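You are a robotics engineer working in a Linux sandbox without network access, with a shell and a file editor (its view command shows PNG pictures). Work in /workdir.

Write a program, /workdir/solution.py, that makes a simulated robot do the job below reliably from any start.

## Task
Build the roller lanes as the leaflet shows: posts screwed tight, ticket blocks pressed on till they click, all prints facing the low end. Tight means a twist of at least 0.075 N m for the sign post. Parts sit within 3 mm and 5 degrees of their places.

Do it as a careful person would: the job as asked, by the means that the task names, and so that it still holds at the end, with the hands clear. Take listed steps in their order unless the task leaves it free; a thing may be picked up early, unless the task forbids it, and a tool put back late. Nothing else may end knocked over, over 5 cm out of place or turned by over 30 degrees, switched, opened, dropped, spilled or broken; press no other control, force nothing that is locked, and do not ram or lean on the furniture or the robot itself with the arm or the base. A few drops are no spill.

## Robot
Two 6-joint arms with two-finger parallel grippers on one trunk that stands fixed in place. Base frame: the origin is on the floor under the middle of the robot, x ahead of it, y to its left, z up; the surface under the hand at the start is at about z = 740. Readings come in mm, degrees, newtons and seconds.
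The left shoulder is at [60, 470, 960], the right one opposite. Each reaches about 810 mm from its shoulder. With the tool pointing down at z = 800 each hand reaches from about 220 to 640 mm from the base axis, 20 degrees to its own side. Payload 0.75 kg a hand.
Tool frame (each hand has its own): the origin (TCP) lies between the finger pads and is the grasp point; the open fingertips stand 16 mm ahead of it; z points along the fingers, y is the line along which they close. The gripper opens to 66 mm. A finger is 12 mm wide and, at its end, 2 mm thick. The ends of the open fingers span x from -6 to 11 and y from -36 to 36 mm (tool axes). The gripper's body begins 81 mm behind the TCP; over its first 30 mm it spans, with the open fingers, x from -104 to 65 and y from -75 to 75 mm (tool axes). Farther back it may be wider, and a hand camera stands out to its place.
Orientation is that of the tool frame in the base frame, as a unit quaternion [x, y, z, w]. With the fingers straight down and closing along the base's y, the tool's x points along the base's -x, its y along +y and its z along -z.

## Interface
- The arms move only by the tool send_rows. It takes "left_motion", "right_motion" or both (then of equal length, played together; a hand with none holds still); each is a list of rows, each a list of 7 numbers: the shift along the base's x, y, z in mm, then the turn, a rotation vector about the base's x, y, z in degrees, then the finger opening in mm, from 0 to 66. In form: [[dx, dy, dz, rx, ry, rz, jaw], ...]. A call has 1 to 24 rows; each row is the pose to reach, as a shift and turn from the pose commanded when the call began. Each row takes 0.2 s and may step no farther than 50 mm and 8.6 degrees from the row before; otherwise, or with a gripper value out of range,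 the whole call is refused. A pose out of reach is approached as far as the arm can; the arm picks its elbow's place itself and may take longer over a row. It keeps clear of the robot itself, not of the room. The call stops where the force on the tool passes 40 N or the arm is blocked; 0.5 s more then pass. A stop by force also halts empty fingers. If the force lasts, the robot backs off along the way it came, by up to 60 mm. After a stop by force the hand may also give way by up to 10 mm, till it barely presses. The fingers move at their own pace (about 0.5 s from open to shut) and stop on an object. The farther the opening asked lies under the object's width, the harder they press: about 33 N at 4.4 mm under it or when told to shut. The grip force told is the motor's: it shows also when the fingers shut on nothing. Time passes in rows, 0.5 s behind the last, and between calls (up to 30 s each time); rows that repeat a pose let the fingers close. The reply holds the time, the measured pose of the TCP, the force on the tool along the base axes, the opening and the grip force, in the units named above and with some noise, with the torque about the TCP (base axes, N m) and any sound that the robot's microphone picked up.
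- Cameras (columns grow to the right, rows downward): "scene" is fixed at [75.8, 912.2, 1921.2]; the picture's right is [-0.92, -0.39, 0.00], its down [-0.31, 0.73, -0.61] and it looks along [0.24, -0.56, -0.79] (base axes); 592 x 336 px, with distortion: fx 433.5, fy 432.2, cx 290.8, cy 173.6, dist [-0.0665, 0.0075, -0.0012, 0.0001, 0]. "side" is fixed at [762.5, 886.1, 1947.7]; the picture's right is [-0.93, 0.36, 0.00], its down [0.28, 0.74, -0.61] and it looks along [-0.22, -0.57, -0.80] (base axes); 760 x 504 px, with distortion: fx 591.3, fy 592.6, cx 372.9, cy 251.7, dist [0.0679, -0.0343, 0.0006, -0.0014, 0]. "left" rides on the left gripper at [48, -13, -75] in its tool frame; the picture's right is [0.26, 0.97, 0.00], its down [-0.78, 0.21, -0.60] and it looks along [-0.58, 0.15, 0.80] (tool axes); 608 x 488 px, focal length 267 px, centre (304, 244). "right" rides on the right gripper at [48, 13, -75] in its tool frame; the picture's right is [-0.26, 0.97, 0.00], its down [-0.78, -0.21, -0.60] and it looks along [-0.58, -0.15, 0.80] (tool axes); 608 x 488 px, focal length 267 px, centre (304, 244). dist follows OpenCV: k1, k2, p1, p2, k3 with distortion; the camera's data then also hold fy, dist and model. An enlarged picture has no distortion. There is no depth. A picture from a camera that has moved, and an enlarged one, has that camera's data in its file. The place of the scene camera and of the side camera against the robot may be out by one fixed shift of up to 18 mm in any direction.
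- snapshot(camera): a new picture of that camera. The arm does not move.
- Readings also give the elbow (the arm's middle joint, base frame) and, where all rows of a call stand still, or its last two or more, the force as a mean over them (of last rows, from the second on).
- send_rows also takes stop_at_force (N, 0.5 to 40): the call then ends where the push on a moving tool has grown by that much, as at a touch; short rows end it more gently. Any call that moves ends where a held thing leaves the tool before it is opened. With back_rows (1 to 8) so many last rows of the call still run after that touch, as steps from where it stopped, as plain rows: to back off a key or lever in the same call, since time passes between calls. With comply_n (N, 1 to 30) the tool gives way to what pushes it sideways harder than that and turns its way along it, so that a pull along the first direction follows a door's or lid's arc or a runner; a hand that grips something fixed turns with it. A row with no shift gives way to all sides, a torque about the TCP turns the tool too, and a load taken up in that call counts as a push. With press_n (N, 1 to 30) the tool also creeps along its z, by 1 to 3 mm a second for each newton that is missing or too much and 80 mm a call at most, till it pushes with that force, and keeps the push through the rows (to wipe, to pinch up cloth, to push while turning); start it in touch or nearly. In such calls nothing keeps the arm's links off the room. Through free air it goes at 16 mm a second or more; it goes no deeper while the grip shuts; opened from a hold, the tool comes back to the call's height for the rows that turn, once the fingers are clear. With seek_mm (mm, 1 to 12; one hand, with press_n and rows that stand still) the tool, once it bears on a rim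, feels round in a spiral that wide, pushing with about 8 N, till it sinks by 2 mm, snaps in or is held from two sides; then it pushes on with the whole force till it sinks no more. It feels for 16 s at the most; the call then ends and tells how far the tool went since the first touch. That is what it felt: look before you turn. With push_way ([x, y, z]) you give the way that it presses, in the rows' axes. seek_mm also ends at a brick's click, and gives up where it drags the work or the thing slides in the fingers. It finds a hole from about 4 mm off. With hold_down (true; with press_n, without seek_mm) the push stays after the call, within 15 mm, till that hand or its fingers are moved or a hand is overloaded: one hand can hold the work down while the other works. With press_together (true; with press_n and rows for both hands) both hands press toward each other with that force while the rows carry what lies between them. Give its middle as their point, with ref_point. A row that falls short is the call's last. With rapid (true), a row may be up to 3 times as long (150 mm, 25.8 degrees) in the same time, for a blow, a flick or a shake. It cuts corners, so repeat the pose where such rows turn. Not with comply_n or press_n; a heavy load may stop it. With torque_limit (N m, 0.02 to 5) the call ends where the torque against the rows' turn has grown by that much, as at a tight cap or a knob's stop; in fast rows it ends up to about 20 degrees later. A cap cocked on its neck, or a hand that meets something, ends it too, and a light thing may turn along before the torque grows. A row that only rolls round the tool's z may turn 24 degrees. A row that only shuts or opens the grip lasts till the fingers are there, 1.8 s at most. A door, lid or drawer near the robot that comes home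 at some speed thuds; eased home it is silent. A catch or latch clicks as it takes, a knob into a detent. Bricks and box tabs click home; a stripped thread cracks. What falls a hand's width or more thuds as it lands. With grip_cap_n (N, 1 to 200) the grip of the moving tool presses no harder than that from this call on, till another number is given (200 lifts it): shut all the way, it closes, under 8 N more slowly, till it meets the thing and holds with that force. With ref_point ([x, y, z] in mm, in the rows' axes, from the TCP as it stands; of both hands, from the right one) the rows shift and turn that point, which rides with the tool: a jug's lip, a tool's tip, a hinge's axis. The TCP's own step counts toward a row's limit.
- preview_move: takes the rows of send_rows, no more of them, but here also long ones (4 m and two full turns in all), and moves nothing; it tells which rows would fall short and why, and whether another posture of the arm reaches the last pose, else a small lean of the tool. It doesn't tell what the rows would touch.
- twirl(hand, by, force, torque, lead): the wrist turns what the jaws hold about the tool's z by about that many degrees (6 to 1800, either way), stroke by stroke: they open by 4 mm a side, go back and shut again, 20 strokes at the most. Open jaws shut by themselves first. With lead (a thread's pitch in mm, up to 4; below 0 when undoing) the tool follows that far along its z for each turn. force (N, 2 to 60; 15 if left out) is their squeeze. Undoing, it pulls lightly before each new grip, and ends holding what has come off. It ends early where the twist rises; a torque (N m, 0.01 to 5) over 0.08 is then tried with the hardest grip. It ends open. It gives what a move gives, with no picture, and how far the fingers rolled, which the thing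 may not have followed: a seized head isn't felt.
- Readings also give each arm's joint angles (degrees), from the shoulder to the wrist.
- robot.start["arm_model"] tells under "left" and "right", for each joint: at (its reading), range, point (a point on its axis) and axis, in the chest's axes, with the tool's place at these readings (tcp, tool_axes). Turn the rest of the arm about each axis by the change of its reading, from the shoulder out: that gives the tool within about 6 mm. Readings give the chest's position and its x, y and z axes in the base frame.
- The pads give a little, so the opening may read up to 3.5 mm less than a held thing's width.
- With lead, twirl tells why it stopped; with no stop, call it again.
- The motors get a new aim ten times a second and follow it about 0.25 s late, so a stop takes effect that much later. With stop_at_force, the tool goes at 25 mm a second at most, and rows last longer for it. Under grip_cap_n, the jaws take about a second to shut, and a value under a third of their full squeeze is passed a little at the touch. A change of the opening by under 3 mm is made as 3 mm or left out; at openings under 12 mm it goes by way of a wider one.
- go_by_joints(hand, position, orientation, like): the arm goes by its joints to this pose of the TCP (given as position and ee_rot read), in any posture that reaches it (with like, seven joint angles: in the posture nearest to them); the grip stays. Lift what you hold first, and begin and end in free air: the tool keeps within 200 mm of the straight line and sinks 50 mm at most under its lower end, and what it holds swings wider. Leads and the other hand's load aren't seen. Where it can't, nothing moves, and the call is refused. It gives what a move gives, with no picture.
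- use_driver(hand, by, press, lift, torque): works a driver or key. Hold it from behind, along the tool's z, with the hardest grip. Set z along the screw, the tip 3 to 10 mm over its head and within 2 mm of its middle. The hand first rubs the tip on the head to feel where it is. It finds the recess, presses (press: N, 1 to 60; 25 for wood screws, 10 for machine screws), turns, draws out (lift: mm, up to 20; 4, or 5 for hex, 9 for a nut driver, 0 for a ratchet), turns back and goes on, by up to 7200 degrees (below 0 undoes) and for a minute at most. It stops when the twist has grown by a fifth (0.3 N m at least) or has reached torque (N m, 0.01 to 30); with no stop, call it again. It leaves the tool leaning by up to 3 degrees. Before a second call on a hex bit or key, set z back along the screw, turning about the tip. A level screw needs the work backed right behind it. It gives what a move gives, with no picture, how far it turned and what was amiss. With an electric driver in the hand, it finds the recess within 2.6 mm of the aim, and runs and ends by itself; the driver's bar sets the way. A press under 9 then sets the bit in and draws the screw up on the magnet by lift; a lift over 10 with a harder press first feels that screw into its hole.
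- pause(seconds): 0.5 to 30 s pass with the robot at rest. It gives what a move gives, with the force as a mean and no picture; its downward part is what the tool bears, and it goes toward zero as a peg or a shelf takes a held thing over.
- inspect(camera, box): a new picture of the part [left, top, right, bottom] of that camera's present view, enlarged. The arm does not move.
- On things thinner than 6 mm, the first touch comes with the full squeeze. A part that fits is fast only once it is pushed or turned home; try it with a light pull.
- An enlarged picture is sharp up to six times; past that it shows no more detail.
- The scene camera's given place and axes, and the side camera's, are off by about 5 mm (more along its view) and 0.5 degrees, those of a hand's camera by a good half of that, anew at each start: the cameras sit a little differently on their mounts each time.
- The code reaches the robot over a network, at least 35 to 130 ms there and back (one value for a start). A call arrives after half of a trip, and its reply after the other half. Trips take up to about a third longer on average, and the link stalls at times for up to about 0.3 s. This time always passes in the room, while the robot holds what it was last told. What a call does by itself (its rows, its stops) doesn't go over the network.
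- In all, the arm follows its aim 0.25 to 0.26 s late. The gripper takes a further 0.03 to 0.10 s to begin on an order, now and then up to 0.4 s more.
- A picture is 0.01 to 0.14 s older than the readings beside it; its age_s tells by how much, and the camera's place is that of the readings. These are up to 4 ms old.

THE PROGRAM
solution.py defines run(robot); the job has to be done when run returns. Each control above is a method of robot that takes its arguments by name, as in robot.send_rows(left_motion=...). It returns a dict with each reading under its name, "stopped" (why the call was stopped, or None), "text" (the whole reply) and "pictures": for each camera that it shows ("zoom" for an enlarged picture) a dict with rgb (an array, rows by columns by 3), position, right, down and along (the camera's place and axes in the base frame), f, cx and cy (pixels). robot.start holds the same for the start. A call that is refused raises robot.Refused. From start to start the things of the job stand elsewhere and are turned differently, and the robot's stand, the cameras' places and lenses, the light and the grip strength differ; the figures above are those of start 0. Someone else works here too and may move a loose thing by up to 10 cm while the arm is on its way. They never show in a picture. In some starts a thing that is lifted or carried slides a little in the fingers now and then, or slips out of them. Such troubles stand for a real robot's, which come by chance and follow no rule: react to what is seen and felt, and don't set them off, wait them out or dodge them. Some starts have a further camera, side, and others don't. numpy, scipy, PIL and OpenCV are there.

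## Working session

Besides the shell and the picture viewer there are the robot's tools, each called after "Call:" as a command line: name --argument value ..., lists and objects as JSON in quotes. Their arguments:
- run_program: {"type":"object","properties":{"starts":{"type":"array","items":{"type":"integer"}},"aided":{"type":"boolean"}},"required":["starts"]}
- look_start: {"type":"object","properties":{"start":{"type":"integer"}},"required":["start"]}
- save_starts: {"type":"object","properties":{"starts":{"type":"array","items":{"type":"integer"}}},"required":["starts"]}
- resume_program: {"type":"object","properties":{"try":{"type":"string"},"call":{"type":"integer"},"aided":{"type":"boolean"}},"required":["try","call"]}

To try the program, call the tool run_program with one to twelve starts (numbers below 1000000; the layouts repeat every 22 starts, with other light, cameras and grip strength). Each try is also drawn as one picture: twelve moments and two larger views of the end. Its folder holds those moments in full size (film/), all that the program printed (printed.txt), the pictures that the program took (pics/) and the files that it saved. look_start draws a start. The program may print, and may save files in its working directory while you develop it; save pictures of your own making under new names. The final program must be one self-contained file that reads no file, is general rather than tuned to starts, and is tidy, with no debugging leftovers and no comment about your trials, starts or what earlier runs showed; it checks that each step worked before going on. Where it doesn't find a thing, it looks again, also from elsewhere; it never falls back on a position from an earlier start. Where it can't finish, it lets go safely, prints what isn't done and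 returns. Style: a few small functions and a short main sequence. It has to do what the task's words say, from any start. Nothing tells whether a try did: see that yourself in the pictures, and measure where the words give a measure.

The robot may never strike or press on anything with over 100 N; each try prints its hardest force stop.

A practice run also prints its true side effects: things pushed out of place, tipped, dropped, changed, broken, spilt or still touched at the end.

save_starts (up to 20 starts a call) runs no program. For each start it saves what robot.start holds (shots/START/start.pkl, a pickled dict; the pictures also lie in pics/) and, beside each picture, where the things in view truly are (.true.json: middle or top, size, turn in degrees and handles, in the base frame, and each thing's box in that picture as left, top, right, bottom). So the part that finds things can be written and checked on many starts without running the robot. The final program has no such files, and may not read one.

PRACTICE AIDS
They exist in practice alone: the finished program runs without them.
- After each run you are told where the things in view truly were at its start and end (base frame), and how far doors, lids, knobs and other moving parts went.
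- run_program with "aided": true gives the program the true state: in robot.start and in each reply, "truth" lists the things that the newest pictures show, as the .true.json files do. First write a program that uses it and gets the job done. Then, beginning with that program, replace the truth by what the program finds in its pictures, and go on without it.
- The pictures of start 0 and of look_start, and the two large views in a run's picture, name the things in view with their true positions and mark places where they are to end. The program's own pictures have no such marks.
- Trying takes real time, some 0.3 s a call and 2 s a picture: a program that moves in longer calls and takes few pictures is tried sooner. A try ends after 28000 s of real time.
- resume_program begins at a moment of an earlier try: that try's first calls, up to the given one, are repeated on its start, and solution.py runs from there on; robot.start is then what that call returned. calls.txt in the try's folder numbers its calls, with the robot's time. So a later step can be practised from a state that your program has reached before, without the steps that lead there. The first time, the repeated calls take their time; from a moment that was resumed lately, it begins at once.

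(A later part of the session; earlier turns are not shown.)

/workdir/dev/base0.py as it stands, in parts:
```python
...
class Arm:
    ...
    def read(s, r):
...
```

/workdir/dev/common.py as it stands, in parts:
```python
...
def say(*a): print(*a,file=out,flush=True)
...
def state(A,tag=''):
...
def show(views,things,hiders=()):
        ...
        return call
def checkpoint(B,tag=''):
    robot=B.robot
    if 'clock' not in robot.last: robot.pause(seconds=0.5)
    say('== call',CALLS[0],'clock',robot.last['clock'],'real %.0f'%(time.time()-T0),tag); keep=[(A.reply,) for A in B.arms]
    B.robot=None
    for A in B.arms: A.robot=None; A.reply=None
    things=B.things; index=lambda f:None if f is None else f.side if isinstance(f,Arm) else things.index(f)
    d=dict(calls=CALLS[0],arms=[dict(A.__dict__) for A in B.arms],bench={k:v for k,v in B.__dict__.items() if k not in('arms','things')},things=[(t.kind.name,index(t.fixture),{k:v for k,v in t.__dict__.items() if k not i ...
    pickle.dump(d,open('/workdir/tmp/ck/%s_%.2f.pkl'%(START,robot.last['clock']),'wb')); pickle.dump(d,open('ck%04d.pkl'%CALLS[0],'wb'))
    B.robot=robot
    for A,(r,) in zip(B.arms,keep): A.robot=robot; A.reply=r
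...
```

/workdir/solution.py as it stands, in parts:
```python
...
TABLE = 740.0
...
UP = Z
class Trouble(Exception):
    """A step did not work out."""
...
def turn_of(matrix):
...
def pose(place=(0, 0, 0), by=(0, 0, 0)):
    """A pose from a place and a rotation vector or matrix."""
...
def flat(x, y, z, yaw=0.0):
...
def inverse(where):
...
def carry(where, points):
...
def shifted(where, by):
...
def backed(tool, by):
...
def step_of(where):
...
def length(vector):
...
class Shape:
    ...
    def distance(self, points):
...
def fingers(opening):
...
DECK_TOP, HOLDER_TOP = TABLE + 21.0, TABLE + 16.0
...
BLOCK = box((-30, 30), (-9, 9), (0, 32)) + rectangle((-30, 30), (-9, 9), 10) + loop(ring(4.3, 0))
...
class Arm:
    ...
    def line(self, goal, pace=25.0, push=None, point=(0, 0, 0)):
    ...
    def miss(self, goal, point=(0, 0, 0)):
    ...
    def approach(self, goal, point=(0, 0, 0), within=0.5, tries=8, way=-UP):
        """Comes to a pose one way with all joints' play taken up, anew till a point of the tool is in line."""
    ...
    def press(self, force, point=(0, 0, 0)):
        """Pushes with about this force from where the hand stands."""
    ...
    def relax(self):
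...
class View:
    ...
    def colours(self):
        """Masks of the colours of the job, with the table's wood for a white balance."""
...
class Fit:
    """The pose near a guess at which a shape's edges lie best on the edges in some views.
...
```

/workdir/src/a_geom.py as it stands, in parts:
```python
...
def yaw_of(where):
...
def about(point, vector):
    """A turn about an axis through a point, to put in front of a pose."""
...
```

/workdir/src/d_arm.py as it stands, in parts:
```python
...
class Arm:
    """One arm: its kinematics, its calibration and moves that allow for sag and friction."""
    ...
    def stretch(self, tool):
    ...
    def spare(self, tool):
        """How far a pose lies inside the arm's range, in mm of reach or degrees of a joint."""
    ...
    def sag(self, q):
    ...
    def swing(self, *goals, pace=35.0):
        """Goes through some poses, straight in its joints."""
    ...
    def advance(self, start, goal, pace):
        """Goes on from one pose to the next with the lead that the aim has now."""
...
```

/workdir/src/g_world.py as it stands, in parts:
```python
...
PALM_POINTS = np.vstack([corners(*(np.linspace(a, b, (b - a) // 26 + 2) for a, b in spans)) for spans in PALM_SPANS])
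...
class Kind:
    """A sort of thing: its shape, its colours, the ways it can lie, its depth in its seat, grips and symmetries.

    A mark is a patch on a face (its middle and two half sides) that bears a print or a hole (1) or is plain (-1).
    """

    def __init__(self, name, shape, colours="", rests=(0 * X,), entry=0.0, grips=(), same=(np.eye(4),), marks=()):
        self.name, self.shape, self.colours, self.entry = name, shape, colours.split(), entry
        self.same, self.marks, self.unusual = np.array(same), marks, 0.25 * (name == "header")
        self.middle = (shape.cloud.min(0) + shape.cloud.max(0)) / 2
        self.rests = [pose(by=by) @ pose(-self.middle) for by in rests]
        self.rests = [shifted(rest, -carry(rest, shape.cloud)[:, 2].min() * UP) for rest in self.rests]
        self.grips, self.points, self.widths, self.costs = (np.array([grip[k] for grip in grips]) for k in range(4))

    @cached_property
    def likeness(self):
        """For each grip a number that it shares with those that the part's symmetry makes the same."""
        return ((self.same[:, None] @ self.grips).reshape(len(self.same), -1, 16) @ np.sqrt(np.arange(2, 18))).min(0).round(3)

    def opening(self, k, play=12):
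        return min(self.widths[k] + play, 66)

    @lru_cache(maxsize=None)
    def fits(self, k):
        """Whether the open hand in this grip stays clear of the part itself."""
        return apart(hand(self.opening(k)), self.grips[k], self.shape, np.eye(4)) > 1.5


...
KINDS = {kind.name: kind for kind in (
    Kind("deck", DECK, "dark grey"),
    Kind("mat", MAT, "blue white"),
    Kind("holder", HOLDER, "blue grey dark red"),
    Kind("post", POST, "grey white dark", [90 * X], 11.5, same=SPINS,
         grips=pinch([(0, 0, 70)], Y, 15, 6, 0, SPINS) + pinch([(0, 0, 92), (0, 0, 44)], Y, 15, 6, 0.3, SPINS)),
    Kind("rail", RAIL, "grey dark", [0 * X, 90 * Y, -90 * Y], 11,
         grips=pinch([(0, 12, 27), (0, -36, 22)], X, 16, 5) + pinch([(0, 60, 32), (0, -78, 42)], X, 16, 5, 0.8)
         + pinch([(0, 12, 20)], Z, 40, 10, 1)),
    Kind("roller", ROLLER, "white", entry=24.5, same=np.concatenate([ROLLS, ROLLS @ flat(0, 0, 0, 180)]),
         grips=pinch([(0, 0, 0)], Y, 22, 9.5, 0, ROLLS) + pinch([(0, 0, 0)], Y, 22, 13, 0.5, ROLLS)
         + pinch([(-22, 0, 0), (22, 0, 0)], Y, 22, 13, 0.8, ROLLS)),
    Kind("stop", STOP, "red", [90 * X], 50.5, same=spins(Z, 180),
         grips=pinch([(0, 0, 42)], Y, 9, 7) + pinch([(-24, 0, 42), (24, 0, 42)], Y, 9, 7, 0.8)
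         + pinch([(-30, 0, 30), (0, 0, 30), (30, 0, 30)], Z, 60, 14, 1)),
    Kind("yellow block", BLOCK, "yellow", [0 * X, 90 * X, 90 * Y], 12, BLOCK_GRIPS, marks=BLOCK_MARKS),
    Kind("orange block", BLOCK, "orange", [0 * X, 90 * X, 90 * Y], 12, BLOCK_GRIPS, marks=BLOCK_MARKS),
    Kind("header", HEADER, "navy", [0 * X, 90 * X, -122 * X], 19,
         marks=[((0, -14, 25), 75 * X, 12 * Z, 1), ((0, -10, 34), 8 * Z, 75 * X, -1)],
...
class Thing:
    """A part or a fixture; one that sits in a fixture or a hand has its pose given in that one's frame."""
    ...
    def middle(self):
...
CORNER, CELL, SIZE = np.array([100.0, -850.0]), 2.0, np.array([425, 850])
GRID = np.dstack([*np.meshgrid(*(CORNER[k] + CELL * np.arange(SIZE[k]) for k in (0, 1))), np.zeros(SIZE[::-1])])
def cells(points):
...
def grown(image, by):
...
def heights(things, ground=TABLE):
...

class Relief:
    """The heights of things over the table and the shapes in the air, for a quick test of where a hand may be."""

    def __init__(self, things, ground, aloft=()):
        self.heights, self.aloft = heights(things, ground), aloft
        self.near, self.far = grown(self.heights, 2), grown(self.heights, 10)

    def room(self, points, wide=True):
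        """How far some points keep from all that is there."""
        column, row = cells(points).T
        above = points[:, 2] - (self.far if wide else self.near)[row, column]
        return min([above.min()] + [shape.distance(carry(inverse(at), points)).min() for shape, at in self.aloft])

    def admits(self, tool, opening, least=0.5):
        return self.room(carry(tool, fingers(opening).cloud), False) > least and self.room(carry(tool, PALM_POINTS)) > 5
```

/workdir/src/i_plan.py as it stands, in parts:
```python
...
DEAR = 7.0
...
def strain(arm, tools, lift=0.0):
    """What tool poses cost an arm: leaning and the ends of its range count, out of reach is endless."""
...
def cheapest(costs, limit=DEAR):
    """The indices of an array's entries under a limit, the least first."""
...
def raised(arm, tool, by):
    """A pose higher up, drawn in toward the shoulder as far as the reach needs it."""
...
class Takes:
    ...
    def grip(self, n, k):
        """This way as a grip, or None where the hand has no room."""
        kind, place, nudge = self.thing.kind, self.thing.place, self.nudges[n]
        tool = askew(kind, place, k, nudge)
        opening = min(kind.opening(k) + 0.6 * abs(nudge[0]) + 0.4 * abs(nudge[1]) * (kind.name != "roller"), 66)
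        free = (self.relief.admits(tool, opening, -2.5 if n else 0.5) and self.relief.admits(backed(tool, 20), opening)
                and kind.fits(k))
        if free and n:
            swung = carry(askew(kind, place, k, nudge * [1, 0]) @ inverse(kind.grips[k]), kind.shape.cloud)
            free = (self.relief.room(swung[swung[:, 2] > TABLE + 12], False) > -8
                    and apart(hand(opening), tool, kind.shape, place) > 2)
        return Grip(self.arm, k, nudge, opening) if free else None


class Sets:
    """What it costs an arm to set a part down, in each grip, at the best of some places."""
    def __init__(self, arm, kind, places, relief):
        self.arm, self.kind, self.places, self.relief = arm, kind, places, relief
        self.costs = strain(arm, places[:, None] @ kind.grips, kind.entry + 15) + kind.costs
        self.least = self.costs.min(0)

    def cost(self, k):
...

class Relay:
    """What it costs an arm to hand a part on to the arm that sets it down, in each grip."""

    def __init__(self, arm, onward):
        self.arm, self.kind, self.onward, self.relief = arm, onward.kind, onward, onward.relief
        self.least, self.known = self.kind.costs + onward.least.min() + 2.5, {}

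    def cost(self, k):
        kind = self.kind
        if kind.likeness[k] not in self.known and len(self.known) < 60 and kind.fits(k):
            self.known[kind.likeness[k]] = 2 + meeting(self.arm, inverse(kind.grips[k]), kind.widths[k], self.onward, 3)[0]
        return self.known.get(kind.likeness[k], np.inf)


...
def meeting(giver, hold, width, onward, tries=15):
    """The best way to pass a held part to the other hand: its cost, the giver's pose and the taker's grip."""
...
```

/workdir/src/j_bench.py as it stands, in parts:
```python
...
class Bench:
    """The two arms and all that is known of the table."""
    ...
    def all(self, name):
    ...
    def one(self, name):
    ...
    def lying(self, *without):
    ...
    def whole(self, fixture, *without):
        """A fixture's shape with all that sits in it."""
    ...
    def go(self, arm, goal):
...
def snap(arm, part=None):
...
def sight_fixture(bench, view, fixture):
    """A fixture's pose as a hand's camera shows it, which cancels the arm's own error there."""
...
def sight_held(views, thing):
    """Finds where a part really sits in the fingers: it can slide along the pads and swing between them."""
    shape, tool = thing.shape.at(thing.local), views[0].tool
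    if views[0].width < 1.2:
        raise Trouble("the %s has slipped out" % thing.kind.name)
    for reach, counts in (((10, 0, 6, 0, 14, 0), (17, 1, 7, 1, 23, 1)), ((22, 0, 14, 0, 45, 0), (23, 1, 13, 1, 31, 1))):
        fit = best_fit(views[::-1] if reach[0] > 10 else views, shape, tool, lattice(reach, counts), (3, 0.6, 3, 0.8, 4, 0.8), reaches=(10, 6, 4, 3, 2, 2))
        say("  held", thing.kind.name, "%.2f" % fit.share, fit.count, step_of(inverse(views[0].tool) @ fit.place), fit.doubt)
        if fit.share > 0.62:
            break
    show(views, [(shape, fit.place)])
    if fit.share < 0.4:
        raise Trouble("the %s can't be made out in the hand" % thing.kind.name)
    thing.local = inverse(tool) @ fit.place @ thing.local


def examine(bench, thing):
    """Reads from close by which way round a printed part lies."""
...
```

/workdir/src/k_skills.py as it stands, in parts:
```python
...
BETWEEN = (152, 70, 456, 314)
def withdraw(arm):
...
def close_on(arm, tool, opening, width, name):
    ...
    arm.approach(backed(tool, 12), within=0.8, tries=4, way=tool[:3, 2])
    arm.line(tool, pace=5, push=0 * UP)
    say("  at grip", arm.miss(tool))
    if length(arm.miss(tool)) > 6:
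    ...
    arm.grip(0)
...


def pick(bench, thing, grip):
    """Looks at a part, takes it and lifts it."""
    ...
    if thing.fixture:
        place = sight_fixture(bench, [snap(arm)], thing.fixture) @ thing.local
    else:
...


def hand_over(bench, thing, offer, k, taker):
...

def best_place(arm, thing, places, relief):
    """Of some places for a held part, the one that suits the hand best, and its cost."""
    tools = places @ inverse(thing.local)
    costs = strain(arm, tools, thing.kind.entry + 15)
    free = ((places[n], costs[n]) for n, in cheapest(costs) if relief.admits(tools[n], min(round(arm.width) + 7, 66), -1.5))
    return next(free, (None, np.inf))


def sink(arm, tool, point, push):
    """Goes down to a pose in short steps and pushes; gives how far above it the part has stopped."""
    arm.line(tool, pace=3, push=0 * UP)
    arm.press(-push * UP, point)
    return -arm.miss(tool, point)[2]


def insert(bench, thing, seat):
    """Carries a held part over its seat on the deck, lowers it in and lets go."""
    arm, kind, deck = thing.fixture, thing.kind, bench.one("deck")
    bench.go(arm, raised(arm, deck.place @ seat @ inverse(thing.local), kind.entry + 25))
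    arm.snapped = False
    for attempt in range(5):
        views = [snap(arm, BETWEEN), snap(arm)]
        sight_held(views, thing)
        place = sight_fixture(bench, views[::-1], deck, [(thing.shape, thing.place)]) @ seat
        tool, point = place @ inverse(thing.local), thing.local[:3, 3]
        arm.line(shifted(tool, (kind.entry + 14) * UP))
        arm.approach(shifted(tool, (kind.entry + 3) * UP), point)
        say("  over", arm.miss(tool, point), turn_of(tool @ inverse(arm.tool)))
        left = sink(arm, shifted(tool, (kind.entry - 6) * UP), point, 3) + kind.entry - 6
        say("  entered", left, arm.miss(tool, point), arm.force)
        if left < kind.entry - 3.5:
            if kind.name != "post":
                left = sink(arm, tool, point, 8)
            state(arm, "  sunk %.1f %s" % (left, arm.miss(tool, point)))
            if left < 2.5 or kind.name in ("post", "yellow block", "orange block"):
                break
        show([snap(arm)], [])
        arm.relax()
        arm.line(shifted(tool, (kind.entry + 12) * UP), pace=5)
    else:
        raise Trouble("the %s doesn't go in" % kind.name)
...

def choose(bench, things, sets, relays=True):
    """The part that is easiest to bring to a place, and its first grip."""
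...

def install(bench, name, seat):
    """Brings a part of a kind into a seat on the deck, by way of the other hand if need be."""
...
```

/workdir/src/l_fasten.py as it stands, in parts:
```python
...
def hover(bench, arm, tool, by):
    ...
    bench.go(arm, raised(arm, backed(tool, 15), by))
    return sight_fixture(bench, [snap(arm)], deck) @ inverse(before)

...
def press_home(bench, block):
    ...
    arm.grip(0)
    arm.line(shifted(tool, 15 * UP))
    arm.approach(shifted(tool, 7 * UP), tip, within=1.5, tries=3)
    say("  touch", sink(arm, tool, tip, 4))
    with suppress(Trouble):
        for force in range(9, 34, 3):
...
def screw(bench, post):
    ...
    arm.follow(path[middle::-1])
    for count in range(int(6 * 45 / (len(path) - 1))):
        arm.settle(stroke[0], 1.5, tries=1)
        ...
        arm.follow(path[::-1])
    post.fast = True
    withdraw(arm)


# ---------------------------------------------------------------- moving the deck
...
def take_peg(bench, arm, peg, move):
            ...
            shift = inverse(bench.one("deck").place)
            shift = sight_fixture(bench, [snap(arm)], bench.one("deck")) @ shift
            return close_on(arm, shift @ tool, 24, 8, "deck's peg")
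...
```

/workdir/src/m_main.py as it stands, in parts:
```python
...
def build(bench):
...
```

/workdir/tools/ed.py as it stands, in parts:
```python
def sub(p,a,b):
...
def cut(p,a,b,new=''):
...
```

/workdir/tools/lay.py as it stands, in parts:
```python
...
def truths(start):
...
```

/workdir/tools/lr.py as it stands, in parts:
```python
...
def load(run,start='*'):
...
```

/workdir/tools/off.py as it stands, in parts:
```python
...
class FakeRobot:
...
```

```bash
cd /workdir/tools && python3 - <<'EOF'
from ed import *
sub('src/j_bench.py','views[::-1] if reach[0] > 10 else views','views')
cut('src/g_world.py','class Relief:',None,'''class Relief:
    """The heights of things over the table and the shapes in the air, for a quick test of where a hand may be."""

    def __init__(self, things, ground, aloft=()):
        tops = heights(things, ground)
        self.tops, self.aloft = {margin: grown(tops, margin) for margin in (0, 2, 4, 10)}, aloft

    def room(self, points, margin=10):
        """How far some points keep above all that is there, or within a margin beside them."""
        column, row = cells(points).T
        above = points[:, 2] - self.tops[margin][row, column]
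        return min([above.min()] + [shape.distance(carry(inverse(at), points)).min() for shape, at in self.aloft])

    def admits(self, tool, opening, least=0.5, margin=2):
        return (self.room(carry(tool, fingers(opening).cloud), margin) > least
                and self.room(carry(tool, PALM_POINTS), 10 if margin else 4) > 5)
''')
sub('src/i_plan.py','TABLE + 12], False)','TABLE + 12], 2)')
cut('src/i_plan.py','        self.least = self.costs.min(0)\n','class Relay','''        self.least, self.tried = self.costs.min(0), set()

    def cost(self, k):
        while (n := self.costs[:, k].argmin(), k) not in self.tried and self.costs[n, k] < DEAR:
            self.tried.add((n, k))
            tool, opening = self.places[n] @ self.kind.grips[k], self.kind.opening(k, 7)
            free = self.relief.admits(tool, opening) and self.kind.fits(k)
            self.costs[n, k] += 0.7 * (not self.relief.admits(tool, opening, 3, 4)) if free else np.inf
        self.least[k] = self.costs[n, k] if self.costs[n, k] < DEAR else np.inf
        return self.least[k]


''')
sub('src/g_world.py','''    def __init__(self, name, shape, colours="", rests=(0 * X,), entry=0.0, grips=(), same=(np.eye(4),), marks=()):
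        self.name, self.shape, self.colours, self.entry = name, shape, colours.split(), entry
''','''    def __init__(self, name, shape, colours, rests=(0 * X,), way=(0, 0, 0), grips=(), same=(np.eye(4),), marks=()):
        self.name, self.shape, self.colours, (self.entry, self.home, self.push) = name, shape, colours.split(), way
''')
sub('src/g_world.py','''    """A sort of thing: its shape, its colours, the ways it can lie, its depth in its seat, grips and symmetries.

''','''    """A sort of thing: its shape, its colours, how it can lie, its way into its seat, its grips and symmetries.

    The way is the height at which it enters, the height under which it is home, and the push that it may need.
''')
sub('src/g_world.py','[90 * X], 11.5,','[90 * X], (11.5, 7.5, 7),')
sub('src/g_world.py','[0 * X, 90 * Y, -90 * Y], 11,','[90 * Y, -90 * Y], (11, 2.5, 8),')
sub('src/g_world.py','entry=24.5,','way=(24.5, 9, 0),')
sub('src/g_world.py','[90 * X], 50.5,','[90 * X], (50.5, 9, 0),')
sub('src/g_world.py','90 * Y], 12, BLOCK','90 * Y], (12, 5, 6), BLOCK')
sub('src/g_world.py','90 * Y], 12, BLOCK','90 * Y], (12, 5, 6), BLOCK')
sub('src/g_world.py','-122 * X], 19,','-122 * X], (19, 8, 0),')
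sub('src/k_skills.py','    arm.line(tool, pace=5, push=0 * UP)\n','    arm.advance(backed(tool, 12), tool, 5)\n')
sub('src/k_skills.py','sight_fixture(bench, [snap(arm)], thing.fixture)','sight_fixture(bench, snap(arm), thing.fixture)')
sub('src/l_fasten.py','sight_fixture(bench, [snap(arm)], deck)','sight_fixture(bench, snap(arm), deck)')
sub('src/l_fasten.py','sight_fixture(bench, [snap(arm)], bench','sight_fixture(bench, snap(arm), bench')
cut('src/k_skills.py','def best_place','def choose','''def best_place(arm, thing, places, relief):
    """Of some places for a held part, the one that suits the hand best, and its cost."""
    tools = places @ inverse(thing.local)
    costs, opening = strain(arm, tools, thing.kind.entry + 15), min(round(arm.width) + 6, 66)
    for margin, least, toll in ((2, 0.5, 0), (0, -1.5, 2)):
        for n, in cheapest(costs, DEAR + 2):
            if relief.admits(tools[n], opening, least, margin):
                return places[n], costs[n] + toll
    return None, np.inf


def lower(arm, tool, point, height, push=0):
    """Comes in line over a pose and goes down in stages till the hand is held up; gives the height that is left."""
    arm.line(shifted(tool, (height + 11) * UP))
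    arm.approach(shifted(tool, height * UP), point)
    say("  over", arm.miss(shifted(tool, height * UP), point), turn_of(tool @ inverse(arm.tool)))
    stages = np.linspace(height, -3, int(height / 7) + 2)
    for above, below in zip(stages, stages[1:]):
        arm.advance(shifted(tool, above * UP), shifted(tool, below * UP), 3)
        say("    stage %.1f" % below, arm.miss(shifted(tool, below * UP), point), arm.force)
        if -arm.miss(tool, point)[2] > below + 4:
            break
    if push:
        arm.press(-push * UP, point)
    state(arm, "  lowered %s" % arm.miss(tool, point))
    return -arm.miss(tool, point)[2]


def insert(bench, thing, seat, aside):
    """Carries a held part over its seat on the deck, lowers it and lets go; gives whether it went in."""
    arm, kind, deck, relief = thing.fixture, thing.kind, bench.one("deck"), bench.relief()
    bench.go(arm, raised(arm, deck.place @ seat @ inverse(thing.local), kind.entry + 25))
    views = [snap(arm, BETWEEN), snap(arm)]
    sight_held(views, thing)
    place = sight_fixture(bench, views[1], deck) @ pose(aside * X) @ seat
    if best_place(arm, thing, place[None], relief)[0] is None:
        return False
    tool, arm.snapped = place @ inverse(thing.local), False
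    if lower(arm, tool, thing.local[:3, 3], kind.entry + 3, kind.push) > kind.home:
        show([snap(arm)], [])
        arm.relax()
        arm.line(shifted(tool, (kind.entry + 12) * UP), pace=5)
        return False
    thing.local, thing.fixture, thing.fast = seat, deck, arm.snapped
    let_go(arm, relief)
    check_seat(bench, arm, thing)
    return True


def check_seat(bench, arm, thing):
    view = snap(arm)
    seat = sight_fixture(bench, view, thing.fixture) @ thing.local
    hiders = [(bench.whole(thing.fixture, thing), seat @ inverse(thing.local))]
    fit = Fit([view], thing.shape, seat, (1, 1, 4, 2, 2, 2), (8, 5, 3, 2, 2), hiders)
    say("  seat", thing.kind.name, "%.2f" % fit.share, fit.count, step_of(inverse(seat) @ fit.place), fit.doubt)
    show([view], [(thing.shape, fit.place)], hiders)


def let_go(arm, relief):
    openings = [min(round(arm.width) + play, 66) for play in (14, 11, 8)]
    arm.relax()
    arm.grip(next((opening for opening in openings if relief.admits(arm.tool, opening, -1)), openings[-1]))
    withdraw(arm)


def free_spots(bench, thing, arm, avoid):
    """Flat poses on the table, near an arm, that leave a part well away from all else."""
    taken = (heights(bench.lying(thing), bench.ground) > TABLE) | (bench.table == 0) | (avoid > 0)
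    room = CELL * cv2.distanceTransform(np.uint8(~taken), cv2.DIST_L2, 5)
    spots = GRID[::10, ::10][room[::10, ::10] > length(thing.shape.cloud - thing.kind.middle).max() + 20]
    spots = spots[np.argsort(abs(length((spots - arm.shoulder)[:, :2]) - 400) + length((spots - thing.middle)[:, :2]) / 4)]
    return np.reshape([flat(*spot[:2], TABLE, yaw) for spot in spots[:12] for yaw in range(0, 360, 45)], (-1, 4, 4))


def lay_down(bench, thing, avoid=0):
    """Lays a held part on a free spot of the table."""
    arm, kind, relief = thing.fixture, thing.kind, bench.relief()
    ways = (np.array(kind.rests)[:, None] @ kind.same).reshape(-1, 1, 4, 4)
    place, _ = best_place(arm, thing, (free_spots(bench, thing, arm, avoid) @ ways).reshape(-1, 4, 4), relief)
    if place is None:
        raise Trouble("no room to lay the %s down" % kind.name)
    tool = place @ inverse(thing.local)
    bench.go(arm, raised(arm, tool, 35))
    lower(arm, tool, thing.local[:3, 3], 8)
    thing.local, thing.fixture = shifted(place, (thing.place - place)[:3, 3] * [1, 1, 0]), None
    let_go(arm, relief)


def move_aside(bench, thing, avoid):
    """Takes a part and lays it down elsewhere."""
    rest = inverse(flat(*thing.middle[:2], carry(thing.place, thing.shape.cloud)[:, 2].min())) @ thing.place
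    sets = [Sets(arm, thing.kind, free_spots(bench, thing, arm, avoid) @ rest, bench.relief(thing)) for arm in bench.arms]
    pick(bench, *choose(bench, [thing], sets, relays=False))
    lay_down(bench, thing, avoid)


''')
cut('src/k_skills.py','def install',None,'''def ready(bench, thing, places, sets):
    """Passes a held part between the hands till one can set it down well; gives the place for that."""
    for passes in range(4):
        arm = thing.fixture
        place, cost = best_place(arm, thing, places, sets[0].relief)
        own, other = sets[::arm.sign]
        ways = (meeting(arm, thing.local, arm.width, onward) for onward in (other, Relay(other.arm, own)))
        way = next((way for way in ways if way[0] + 2 < cost), None) if cost > 3.5 and passes < 3 else None
        if not way:
            break
        say("hand over", cost, way[0], step_of(way[1]), step_of(thing.kind.grips[way[2]]))
        hand_over(bench, thing, *way[1:], other.arm)
    if place is None:
        lay_down(bench, thing)
        raise Trouble("the %s can't be set down in this grip" % thing.kind.name)
    say("insert", arm.side, "%.1f" % cost)
    return place


def install(bench, name, seat):
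    """Brings a part of a kind into a seat on the deck, by way of the other hand if need be."""
    deck = bench.one("deck")
    sets = [Sets(arm, KINDS[name], deck.place @ seat @ KINDS[name].same, bench.relief()) for arm in bench.arms]
    things = [thing for thing in bench.all(name) if thing.fixture is not deck]
    if not things:
        raise Trouble("a %s is missing" % name)
    thing = next((thing for thing in things if thing.fixture in bench.arms), None)
    if not thing:
        for unread in (thing for thing in things if not thing.examined):
            examine(bench, unread)
        thing, grip = choose(bench, things, sets)
        pick(bench, thing, grip)
    for aside in (0, 0, 1, -1, 0, 2, -2):
        place = ready(bench, thing, deck.place @ seat @ thing.kind.same, sets)
        if insert(bench, thing, inverse(deck.place) @ place, aside):
            return
    raise Trouble("the %s doesn't go in" % name)
''')
sub('src/l_fasten.py','''    arm.line(shifted(tool, 15 * UP))
    arm.approach(shifted(tool, 7 * UP), tip, within=1.5, tries=3)
    say("  touch", sink(arm, tool, tip, 4))
''','''    lower(arm, tool, tip, 7)
''')
sub('src/l_fasten.py','int(6 * 45','int(5.5 * 45')
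sub('src/l_fasten.py','''    post.fast = True
    withdraw(arm)
''','''    post.fast = True
    withdraw(arm)
    check_seat(bench, arm, post)
''')
sub('dev/common.py','''    if 'clock' not in robot.last: robot.pause(seconds=0.5)
''','''    audit(B,tag)
    if 'clock' not in robot.last: robot.pause(seconds=0.5)
''')
sub('dev/common.py','def checkpoint(','''NAMES={'post':'sign post','rail':'side rail','roller':'roller','stop':'front stop','header':'header sign','yellow block':'block','orange block':'block'}
def audit(B,tag):
    if 'truth' not in B.robot.start or not B.things: return
    T=B.robot.snapshot(camera='scene')['truth']; D=[t for t in T if t['name']=='lane deck']
    if not D: return say('  AUDIT no deck')
    d=B.one('deck').place; yaw=D[0]['yaw']; d2=flat(*D[0]['centre'][:2],DECK_TOP,yaw)
    say('  AUDIT deck',step_of(inverse(d)@d2),[(t['name'],carry(inverse(d2),t['centre']).round().tolist(),(t['yaw']-yaw+90)%360-90,t['tilt']) for t in T if NAMES.get(tag,'?') in t['name'] and abs(carry(inverse(d2),t['centre'])[:2]).max()<145])
def checkpoint(''')
EOF
cd /workdir && grep -n "sink(" src/*.py; ./build.sh dev/common.py && python3 -m pyflakes solution.py 2>/dev/null | head; ls tmp/ck | head -40
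```

```text
13_1006.00.pkl
13_1058.80.pkl
13_1160.00.pkl
13_121.90.pkl
13_1216.40.pkl
13_1294.00.pkl
13_1339.50.pkl
13_1385.00.pkl
13_1499.70.pkl
13_1560.00.pkl
13_1646.40.pkl
13_166.00.pkl
13_1675.40.pkl
13_1833.00.pkl
13_1857.90.pkl
13_1877.60.pkl
13_2093.40.pkl
13_2195.20.pkl
13_423.40.pkl
13_545.10.pkl
13_656.30.pkl
13_715.20.pkl
13_848.80.pkl
13_919.50.pkl
13_948.50.pkl
13_963.20.pkl
4_123.60.pkl
4_202.90.pkl
4_286.40.pkl
```

```bash
cd /workdir/tools && cat lay.py | head -20 && cat > dry.py <<'EOF'
"""dry run of build() on the offline stock of a layout, with a perfect mock arm and mock sight"""
import sys,traceback
from lay import *
import lay, off
G=off.__dict__
VERB='-v' in sys.argv
def say(*a):
    if VERB or str(a[0]).startswith(('spot',)): print(*a)
    if a[0] in('hand over',): N['over']+=1
G['say']=say
N={}
WIDTH=[0]
def world(s):
    B=Bench(FakeRobot(s)); W=pickle.load(open(f'/workdir/tmp/stock_{s}.pkl','rb')); B.table,B.ground=W['table'],W['ground']
    for n,p,f in W['things']:
        B.things.append(Thing(KINDS[n],p,f and B.one(f))); B.things[-1].examined=True
    for t in B.all('header'):
        h=[x for x in truths(s) if x['name']=='header sign'][0]
        if abs((yaw_of(t.place)-h['yaw']+180)%360-180)>90: t.local=t.local@about((0,-12,0),180*Z)
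    return B
class Mock:
    Refused=KeyError
    def __init__(s,start): s.start=start
    def send_rows(s,**k):
        N['calls']+=1; N['rows']+=max(map(len,k.values()))
        return {'stopped':None,'text':'','left_torque':[0,0,0],'right_torque':[0,0,0]}
    def snapshot(s,camera): N['pics']+=1; return {'pictures':s.start['pictures']}
    def inspect(s,camera,box): N['pics']+=1; return {'pictures':{'zoom':s.start['pictures'][camera]}}
def heed(a,reply):
    a.reply=reply
    for _ in range(3): a.read=a.aim-a.sag(a.read)-a.band*a.slack
    if a.jaw>0: a.width=a.jaw; a.was=False
    elif not getattr(a,'was',False): a.width=WIDTH[0]; a.was=True
    sp=a.spare(a.tool)
    if sp<-3: print('   beyond range %.0f'%sp,a.side,[f.name for f in traceback.extract_stack()[-7:-2]],a.read.round(),a.stretch(a.tool).round())
Arm.heed=heed
def press(a,*k): a.snapped=True
Arm.press=press
Arm.effort=lambda a,*k:np.zeros(6)
_close=close_on
def close_on(arm,tool,opening,width,name): WIDTH[0]=width-1; _close(arm,tool,opening,width,name); WIDTH[0]=13.6
G['close_on']=close_on
class F:
    def __init__(s,views,shape,guess,*a,**k): s.place=guess; s.share=.9; s.count=300; s.doubt=np.zeros(6)
G['Fit']=F; G['best_fit']=F
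_View=View
def snap(arm,part=None):
    N['pics']+=1; m=list(arm.mounts); v=_View(arm,arm.robot.start['pictures'][arm.side]); arm.mounts=m; return v
G['snap']=snap
def checkpoint(B,tag=''):
    if VERB: print('==',tag,N)
G['checkpoint']=checkpoint
def prepare(s):
    B=world(s); R=Mock(B.robot.start); B.robot=R; N.update(calls=0,rows=0,pics=0,over=0); WIDTH[0]=13.6
    for a in B.arms: a.robot=R; _View(a,R.start['pictures'][a.side]); a.swing(a.home)
    return B
if __name__=='__main__':
  for s in [int(x) for x in sys.argv[1:] if x[0]!='-']:
    B=prepare(s); t=time.time()
    try: build(B); print(s,'OK',N,'%.0fs'%(time.time()-t))
    except Trouble as e: print(s,'TROUBLE',e,[(f.name,f.lineno) for f in traceback.extract_tb(e.__traceback__)][1:],N,'%.0fs'%(time.time()-t))
    sys.stdout.flush()
EOF
timeout 550 python3 dry.py 13 4 2>&1 | tail -30
```

```text
from off import *
def truths(start):
    out=[]
    for f in glob.glob(f'/workdir/shots/{start}/pics/*.true.json'):
        for t in json.load(open(f))['things']:
            if not any(o['name']==t['name'] and o['centre']==t['centre'] for o in out): out.append(t)
    return out
if __name__=='__main__':
    names={}
    for s in range(20):
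        T=truths(s); d=[t for t in T if t['name']=='lane deck'][0]
        for t in T: names[t['name']]=names.get(t['name'],0)+1
        row=[]
        for t in T:
            if t['name']=='roller' or 'block' in t['name']:
                c=np.array(t['centre'][:2]); r=[length(c-[60,y]) for y in (470,-470)]; i=int(np.argmin(r)); b=np.degrees(np.arctan2(c[1]-(470,-470)[i],c[0]-60))
                if min(r)>585: row.append('%s%s(%d,%d)r%d off%d'%(t['name'][0],'LR'[i],*c,min(r),abs((t['yaw']-b+90)%180-90)))
        front=[(t['name'][0],*map(int,t['centre'][:2])) for t in T if (t['name']=='roller' or 'block' in t['name']) and t['centre'][0]<d['centre'][0]-100 and abs(t['centre'][1]-d['centre'][1])<170]
        print(s,sum(t['name']=='roller' for t in T),sum('block' in t['name'] for t in T),' '.join(row),'| front',front)
    print(names)
spot 1.0020147667766235 -0.9979852332233765 [419.38 -59.44 761.    -0.    -0.   -97.62] [419.38 -59.44 761.    -0.    -0.   -97.62]
13 OK {'calls': 473, 'rows': 2712, 'pics': 82, 'over': 3} 11s
spot 0.9073385936197165 -1.0926614063802835 [405.24  77.54 761.     0.     0.   -88.47] [405.24  77.54 761.     0.     0.   -88.47]
4 OK {'calls': 519, 'rows': 3127, 'pics': 85, 'over': 6} 10s
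```

```bash
cd /workdir/tools && (timeout 560 python3 dry.py 0 1 2 3 5 6 7 8 9 > ../tmp/dry_a.txt 2>&1 & timeout 560 python3 dry.py 10 11 12 14 15 16 17 18 19 > ../tmp/dry_b.txt 2>&1; wait); cat ../tmp/dry_a.txt ../tmp/dry_b.txt | cut -c1-220 | head -80
```

```text
spot inf 1.626329388180187 [497.3   62.85 761.     0.     0.     3.17] [463.3   62.85 761.     0.     0.     3.17]
0 TROUBLE the header is out of reach [('build', 56), ('install', 206), ('choose', 171)] {'calls': 547, 'rows': 3336, 'pics': 83, 'over': 4} 13s
spot 0.9242419964881126 -1.0757580035118874 [ 423.66 -150.4   761.      0.      0.     91.46] [ 423.66 -150.4   761.      0.      0.     91.46]
1 OK {'calls': 531, 'rows': 3263, 'pics': 86, 'over': 6} 20s
spot inf 2.4008389834765236 [526.39 -11.85 761.     0.     0.   -89.93] [414.39 -35.85 761.     0.     0.   -89.93]
2 OK {'calls': 500, 'rows': 2857, 'pics': 84, 'over': 2} 9s
spot inf 2.423055517711081 [526.49   8.68 761.    -0.    -0.   -94.69] [426.49 -27.32 761.    -0.    -0.   -94.69]
3 OK {'calls': 523, 'rows': 3153, 'pics': 85, 'over': 4} 12s
spot inf 3.6561938733624157 [507.95  -3.1  761.     0.     0.    88.07] [419.95   8.9  761.     0.     0.    88.07]
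5 TROUBLE the yellow block is out of reach [('build', 56), ('install', 206), ('choose', 171)] {'calls': 382, 'rows': 2210, 'pics': 62, 'over': 1} 8s
spot 2.5280408621118937 0.5280408621118937 [460.66 -17.56 761.     0.     0.   -85.18] [460.66 -17.56 761.     0.     0.   -85.18]
6 TROUBLE the header is out of reach [('build', 56), ('install', 206), ('choose', 171)] {'calls': 445, 'rows': 2583, 'pics': 78, 'over': 3} 9s
spot 1.0488529852806086 -0.9511470147193914 [419.85 -55.92 761.     0.     0.   -88.6 ] [419.85 -55.92 761.     0.     0.   -88.6 ]
7 TROUBLE the roller is out of reach [('build', 56), ('install', 206), ('choose', 171)] {'calls': 287, 'rows': 1593, 'pics': 54, 'over': 0} 5s
spot 5.2355793360262535 2.0132758534212973 [497.15 -23.17 761.     0.     0.   -88.02] [433.15 -59.17 761.    -0.    -0.   -90.  ]
8 TROUBLE the roller can't be set down in this grip [('build', 56), ('install', 209), ('ready', 190)] {'calls': 257, 'rows': 1443, 'pics': 42, 'over': 1} 12s
spot 1.3538523165148628 -0.6461476834851372 [435.6   49.13 761.     0.     0.   -89.33] [435.6   49.13 761.     0.     0.   -89.33]
9 TROUBLE the yellow block is out of reach [('build', 56), ('install', 206), ('choose', 171)] {'calls': 357, 'rows': 2183, 'pics': 60, 'over': 2} 8s
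spot 4.888426429914809 2.1124761450427325 [526.02  39.58 761.     0.     0.   -86.64] [456.02  87.58 761.     0.     0.   -86.64]
10 OK {'calls': 571, 'rows': 3430, 'pics': 90, 'over': 5} 13s
spot inf 1.8727939028755816 [517.98 103.6  761.     0.     0.    -1.12] [453.98 103.6  761.     0.     0.    -1.12]
11 OK {'calls': 601, 'rows': 3762, 'pics': 87, 'over': 6} 14s
spot inf 2.6638692878482093 [577.49  43.71 761.     0.     0.   -80.92] [471.49  79.71 761.     0.     0.   -80.92]
12 TROUBLE the header is out of reach [('build', 56), ('install', 206), ('choose', 171)] {'calls': 556, 'rows': 3205, 'pics': 85, 'over': 5} 15s
spot 1.9474430497573403 -0.05255695024265972 [467.25  -4.65 761.    -0.    -0.   -96.59] [467.25  -4.65 761.    -0.    -0.   -96.59]
14 OK {'calls': 461, 'rows': 2810, 'pics': 82, 'over': 3} 6s
spot 3.5443764314460386 1.5443764314460386 [512.63 -63.13 761.    -0.    -0.   -91.35] [512.63 -63.13 761.    -0.    -0.   -91.35]
15 OK {'calls': 537, 'rows': 3237, 'pics': 88, 'over': 6} 18s
spot inf 2.4371987472421783 [530.77 -19.41 761.     0.     0.   -83.04] [424.77  16.59 761.     0.     0.   -83.04]
16 OK {'calls': 562, 'rows': 3318, 'pics': 91, 'over': 3} 12s
spot 0.9135162628698894 -1.0864837371301106 [447.61 114.75 761.    -0.    -0.   -93.04] [447.61 114.75 761.    -0.    -0.   -93.04]
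17 TROUBLE the orange block is out of reach [('build', 56), ('install', 206), ('choose', 171)] {'calls': 414, 'rows': 2565, 'pics': 71, 'over': 5} 12s
spot inf 3.0324658486933536 [510.33  10.86 761.     0.     0.   101.82] [410.33  -1.14 761.     0.     0.    90.  ]
18 OK {'calls': 549, 'rows': 3336, 'pics': 88, 'over': 5} 11s
spot 2.3414841389363725 0.3414841389363725 [ 492.68 -127.11  761.      0.      0.    -86.44] [ 492.68 -127.11  761.      0.      0.    -86.44]
19 TROUBLE the roller can't be set down in this grip [('build', 56), ('install', 209), ('ready', 190)] {'calls': 253, 'rows': 1477, 'pics': 41, 'over': 2} 13s
```

Call:
run_program --starts '[4,2,16,14]' --aided true

```text
start 4: the program ran to its end; ended at 1646 s after 990 calls; force stops 0; side effects: none; picture: runs/029_start4/film.png
truly, at the start (base frame, mm): lane deck middle [403.0, 80.0, 756.0], turned -88.0 degrees; side rail middle [430.0, -131.0, 778.0], turned -82.0 degrees; side rail middle [437.0, -181.0, 778.0], turned -82.0 degrees; side rail middle [443.0, -231.0, 778.0], turned -82.0 degrees; roller middle [273.0, 265.0, 751.0], turned 97.0 degrees; roller middle [386.0, 461.0, 757.0], turned -88.0 degrees; roller middle [298.0, 499.0, 755.0], turned 36.0 degrees; roller middle [614.0, 309.0, 751.0], turned 95.0 degrees; roller middle [337.0, 335.0, 757.0], turned -88.0 degrees; roller middle [389.0, 337.0, 757.0], turned -88.0 degrees; roller middle [505.0, 227.0, 751.0], turned -179.0 degrees; roller middle [434.0, 605.0, 751.0], turned -134.0 degrees; front stop middle [371.0, -326.0, 774.0], turned -82.0 degrees; front stop middle [420.0, -320.0, 774.0], turned -82.0 degrees; header sign middle [695.0, -75.0, 765.0], turned 17.0 degrees; sign post middle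 [491.0, -285.0, 815.0], turned -82.0 degrees
truly, at the end (base frame, mm): lane deck middle [404.0, 79.0, 756.0], turned -88.0 degrees; side rail middle [406.0, -16.0, 783.0], turned -88.0 degrees; side rail middle [404.0, 79.0, 783.0], turned -89.0 degrees; side rail middle [400.0, 175.0, 783.0], turned -89.0 degrees; roller middle [390.0, 126.0, 785.0], turned -89.0 degrees; roller middle [486.0, 129.0, 795.0], turned -88.0 degrees; roller middle [342.0, 126.0, 780.0], turned -88.0 degrees; roller middle [438.0, 127.0, 790.0], turned 92.0 degrees; roller middle [393.0, 30.0, 785.0], turned 91.0 degrees; roller middle [442.0, 31.0, 790.0], turned 92.0 degrees; roller middle [345.0, 30.0, 780.0], turned -89.0 degrees; roller middle [489.0, 33.0, 795.0], turned 91.0 degrees; front stop middle [308.0, 125.0, 797.0], turned 92.0 degrees; front stop middle [311.0, 29.0, 797.0], turned 92.0 degrees; header sign middle [527.0, 83.0, 886.0], turned -88.0 degrees; sign post middle [531.0, 35.0, 821.0], turned 3.0 degrees
DONE 2

start 2: the program ran to its end; ended at 313 s after 188 calls; force stops 0; side effects: none; picture: runs/029_start2/film.png
truly, at the start (base frame, mm): lane deck middle [530.0, -9.0, 756.0], turned -89.0 degrees; side rail middle [502.0, -182.0, 778.0], turned -89.0 degrees; side rail middle [503.0, -232.0, 778.0], turned -89.0 degrees; side rail middle [504.0, -282.0, 778.0], turned -89.0 degrees; roller middle [392.0, 352.0, 757.0], turned -90.0 degrees; roller middle [528.0, 459.0, 751.0], turned 5.0 degrees; roller middle [496.0, 352.0, 757.0], turned -90.0 degrees; roller middle [590.0, 293.0, 755.0], turned -177.0 degrees; roller middle [330.0, 387.0, 751.0], turned 74.0 degrees; roller middle [441.0, 178.0, 757.0], turned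 -97.0 degrees; roller middle [533.0, 188.0, 758.0], turned -55.0 degrees; roller middle [672.0, 181.0, 751.0], turned 62.0 degrees; front stop middle [421.0, -369.0, 774.0], turned -89.0 degrees; front stop middle [471.0, -367.0, 774.0], turned -89.0 degrees; header sign middle [405.0, -501.0, 765.0], turned -23.0 degrees; sign post middle [545.0, -341.0, 815.0], turned -89.0 degrees
truly, at the end (base frame, mm): lane deck middle [530.0, -9.0, 756.0], turned -89.0 degrees; side rail middle [502.0, -182.0, 778.0], turned -89.0 degrees; side rail middle [503.0, -232.0, 778.0], turned -89.0 degrees; side rail middle [504.0, -282.0, 778.0], turned -89.0 degrees; roller middle [392.0, 352.0, 757.0], turned -90.0 degrees; roller middle [528.0, 459.0, 751.0], turned 5.0 degrees; roller middle [496.0, 352.0, 757.0], turned -90.0 degrees; roller middle [590.0, 293.0, 755.0], turned -177.0 degrees; roller middle [330.0, 387.0, 751.0], turned 74.0 degrees; roller middle [441.0, 178.0, 757.0], turned -97.0 degrees; roller middle [533.0, 188.0, 758.0], turned -55.0 degrees; roller middle [672.0, 181.0, 751.0], turned 62.0 degrees; front stop middle [421.0, -369.0, 774.0], turned -89.0 degrees; front stop middle [471.0, -367.0, 774.0], turned -89.0 degrees; header sign middle [405.0, -501.0, 765.0], turned -23.0 degrees; sign post middle [545.0, -341.0, 815.0], turned -89.0 degrees
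GAVE UP

start 16: the program ran to its end; ended at 378 s after 231 calls; force stops 0; side effects: lanes deck is still touched; picture: runs/029_start16/film.png
truly, at the start (base frame, mm): lane deck middle [530.0, -18.0, 756.0], turned -83.0 degrees; side rail middle [437.0, -190.0, 778.0], turned -92.0 degrees; side rail middle [435.0, -240.0, 778.0], turned -92.0 degrees; side rail middle [434.0, -290.0, 778.0], turned -92.0 degrees; roller middle [321.0, 394.0, 751.0], turned 89.0 degrees; roller middle [324.0, 204.0, 751.0], turned 175.0 degrees; roller middle [711.0, 307.0, 751.0], turned 150.0 degrees; roller middle [548.0, 352.0, 757.0], turned -90.0 degrees; roller middle [319.0, 59.0, 751.0], turned 99.0 degrees; roller middle [342.0, 266.0, 754.0], turned 25.0 degrees; roller middle [496.0, 228.0, 757.0], turned -90.0 degrees; roller middle [681.0, 163.0, 751.0], turned -166.0 degrees; front stop middle [346.0, -373.0, 774.0], turned -92.0 degrees; front stop middle [396.0, -374.0, 774.0], turned -92.0 degrees; header sign middle [717.0, -335.0, 765.0], turned 145.0 degrees; sign post middle [472.0, -352.0, 815.0], turned -92.0 degrees
truly, at the end (base frame, mm): lane deck middle [530.0, -18.0, 756.0], turned -83.0 degrees; side rail middle [437.0, -190.0, 778.0], turned -92.0 degrees; side rail middle [435.0, -240.0, 778.0], turned -92.0 degrees; side rail middle [434.0, -290.0, 778.0], turned -92.0 degrees; roller middle [321.0, 394.0, 751.0], turned 89.0 degrees; roller middle [324.0, 204.0, 751.0], turned 175.0 degrees; roller middle [711.0, 307.0, 751.0], turned 150.0 degrees; roller middle [548.0, 352.0, 757.0], turned -90.0 degrees; roller middle [480.0, 513.0, 751.0], turned -45.0 degrees; roller middle [342.0, 266.0, 754.0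], turned 25.0 degrees; roller middle [496.0, 228.0, 757.0], turned -90.0 degrees; roller middle [681.0, 163.0, 751.0], turned -166.0 degrees; front stop middle [346.0, -373.0, 774.0], turned -92.0 degrees; front stop middle [396.0, -374.0, 774.0], turned -92.0 degrees; header sign middle [717.0, -335.0, 765.0], turned 145.0 degrees; sign post middle [472.0, -352.0, 815.0], turned -92.0 degrees
GAVE UP

start 14: the program ran to its end; ended at 1335 s after 792 calls; force stops 0; side effects: none; picture: runs/029_start14/film.png
truly, at the start (base frame, mm): lane deck middle [466.0, 0.0, 756.0], turned -96.0 degrees; side rail middle [392.0, -221.0, 778.0], turned -63.0 degrees; side rail middle [415.0, -266.0, 778.0], turned -63.0 degrees; side rail middle [438.0, -310.0, 778.0], turned -63.0 degrees; roller middle [328.0, 395.0, 757.0], turned -94.0 degrees; roller middle [399.0, 337.0, 757.0], turned -89.0 degrees; roller middle [277.0, 187.0, 751.0], turned -120.0 degrees; roller middle [536.0, 284.0, 756.0], turned 22.0 degrees; roller middle [642.0, 371.0, 751.0], turned 9.0 degrees; roller middle [401.0, 213.0, 757.0], turned -89.0 degrees; roller middle [453.0, 213.0, 757.0], turned -89.0 degrees; roller middle [505.0, 214.0, 757.0], turned -89.0 degrees; front stop middle [401.0, -425.0, 774.0], turned -63.0 degrees; front stop middle [445.0, -402.0, 774.0], turned -63.0 degrees; header sign middle [685.0, -115.0, 765.0], turned -110.0 degrees; sign post middle [501.0, -346.0, 815.0], turned -63.0 degrees
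truly, at the end (base frame, mm): lane deck middle [467.0, -19.0, 756.0], turned -103.0 degrees; side rail middle [466.0, -19.0, 784.0], turned -104.0 degrees; side rail middle [488.0, 74.0, 784.0], turned -103.0 degrees; side rail middle [444.0, -113.0, 784.0], turned -103.0 degrees; roller middle [328.0, 395.0, 757.0], turned -94.0 degrees; roller middle [399.0, 337.0, 757.0], turned -89.0 degrees; roller middle [277.0, 187.0, 751.0], turned -120.0 degrees; roller middle [536.0, 284.0, 756.0], turned 22.0 degrees; roller middle [642.0, 371.0, 751.0], turned 9.0 degrees; roller middle [558.0, 7.0, 795.0], turned 77.0 degrees; roller middle [453.0, 213.0, 757.0], turned -89.0 degrees; roller middle [505.0, 214.0, 757.0], turned -89.0 degrees; front stop middle [400.0, -425.0, 774.0], turned -63.0 degrees; front stop middle [445.0, -402.0, 774.0], turned -63.0 degrees; header sign middle [685.0, -115.0, 765.0], turned -110.0 degrees; sign post middle [600.0, -1.0, 821.0], turned 18.0 degrees
GAVE UP
```

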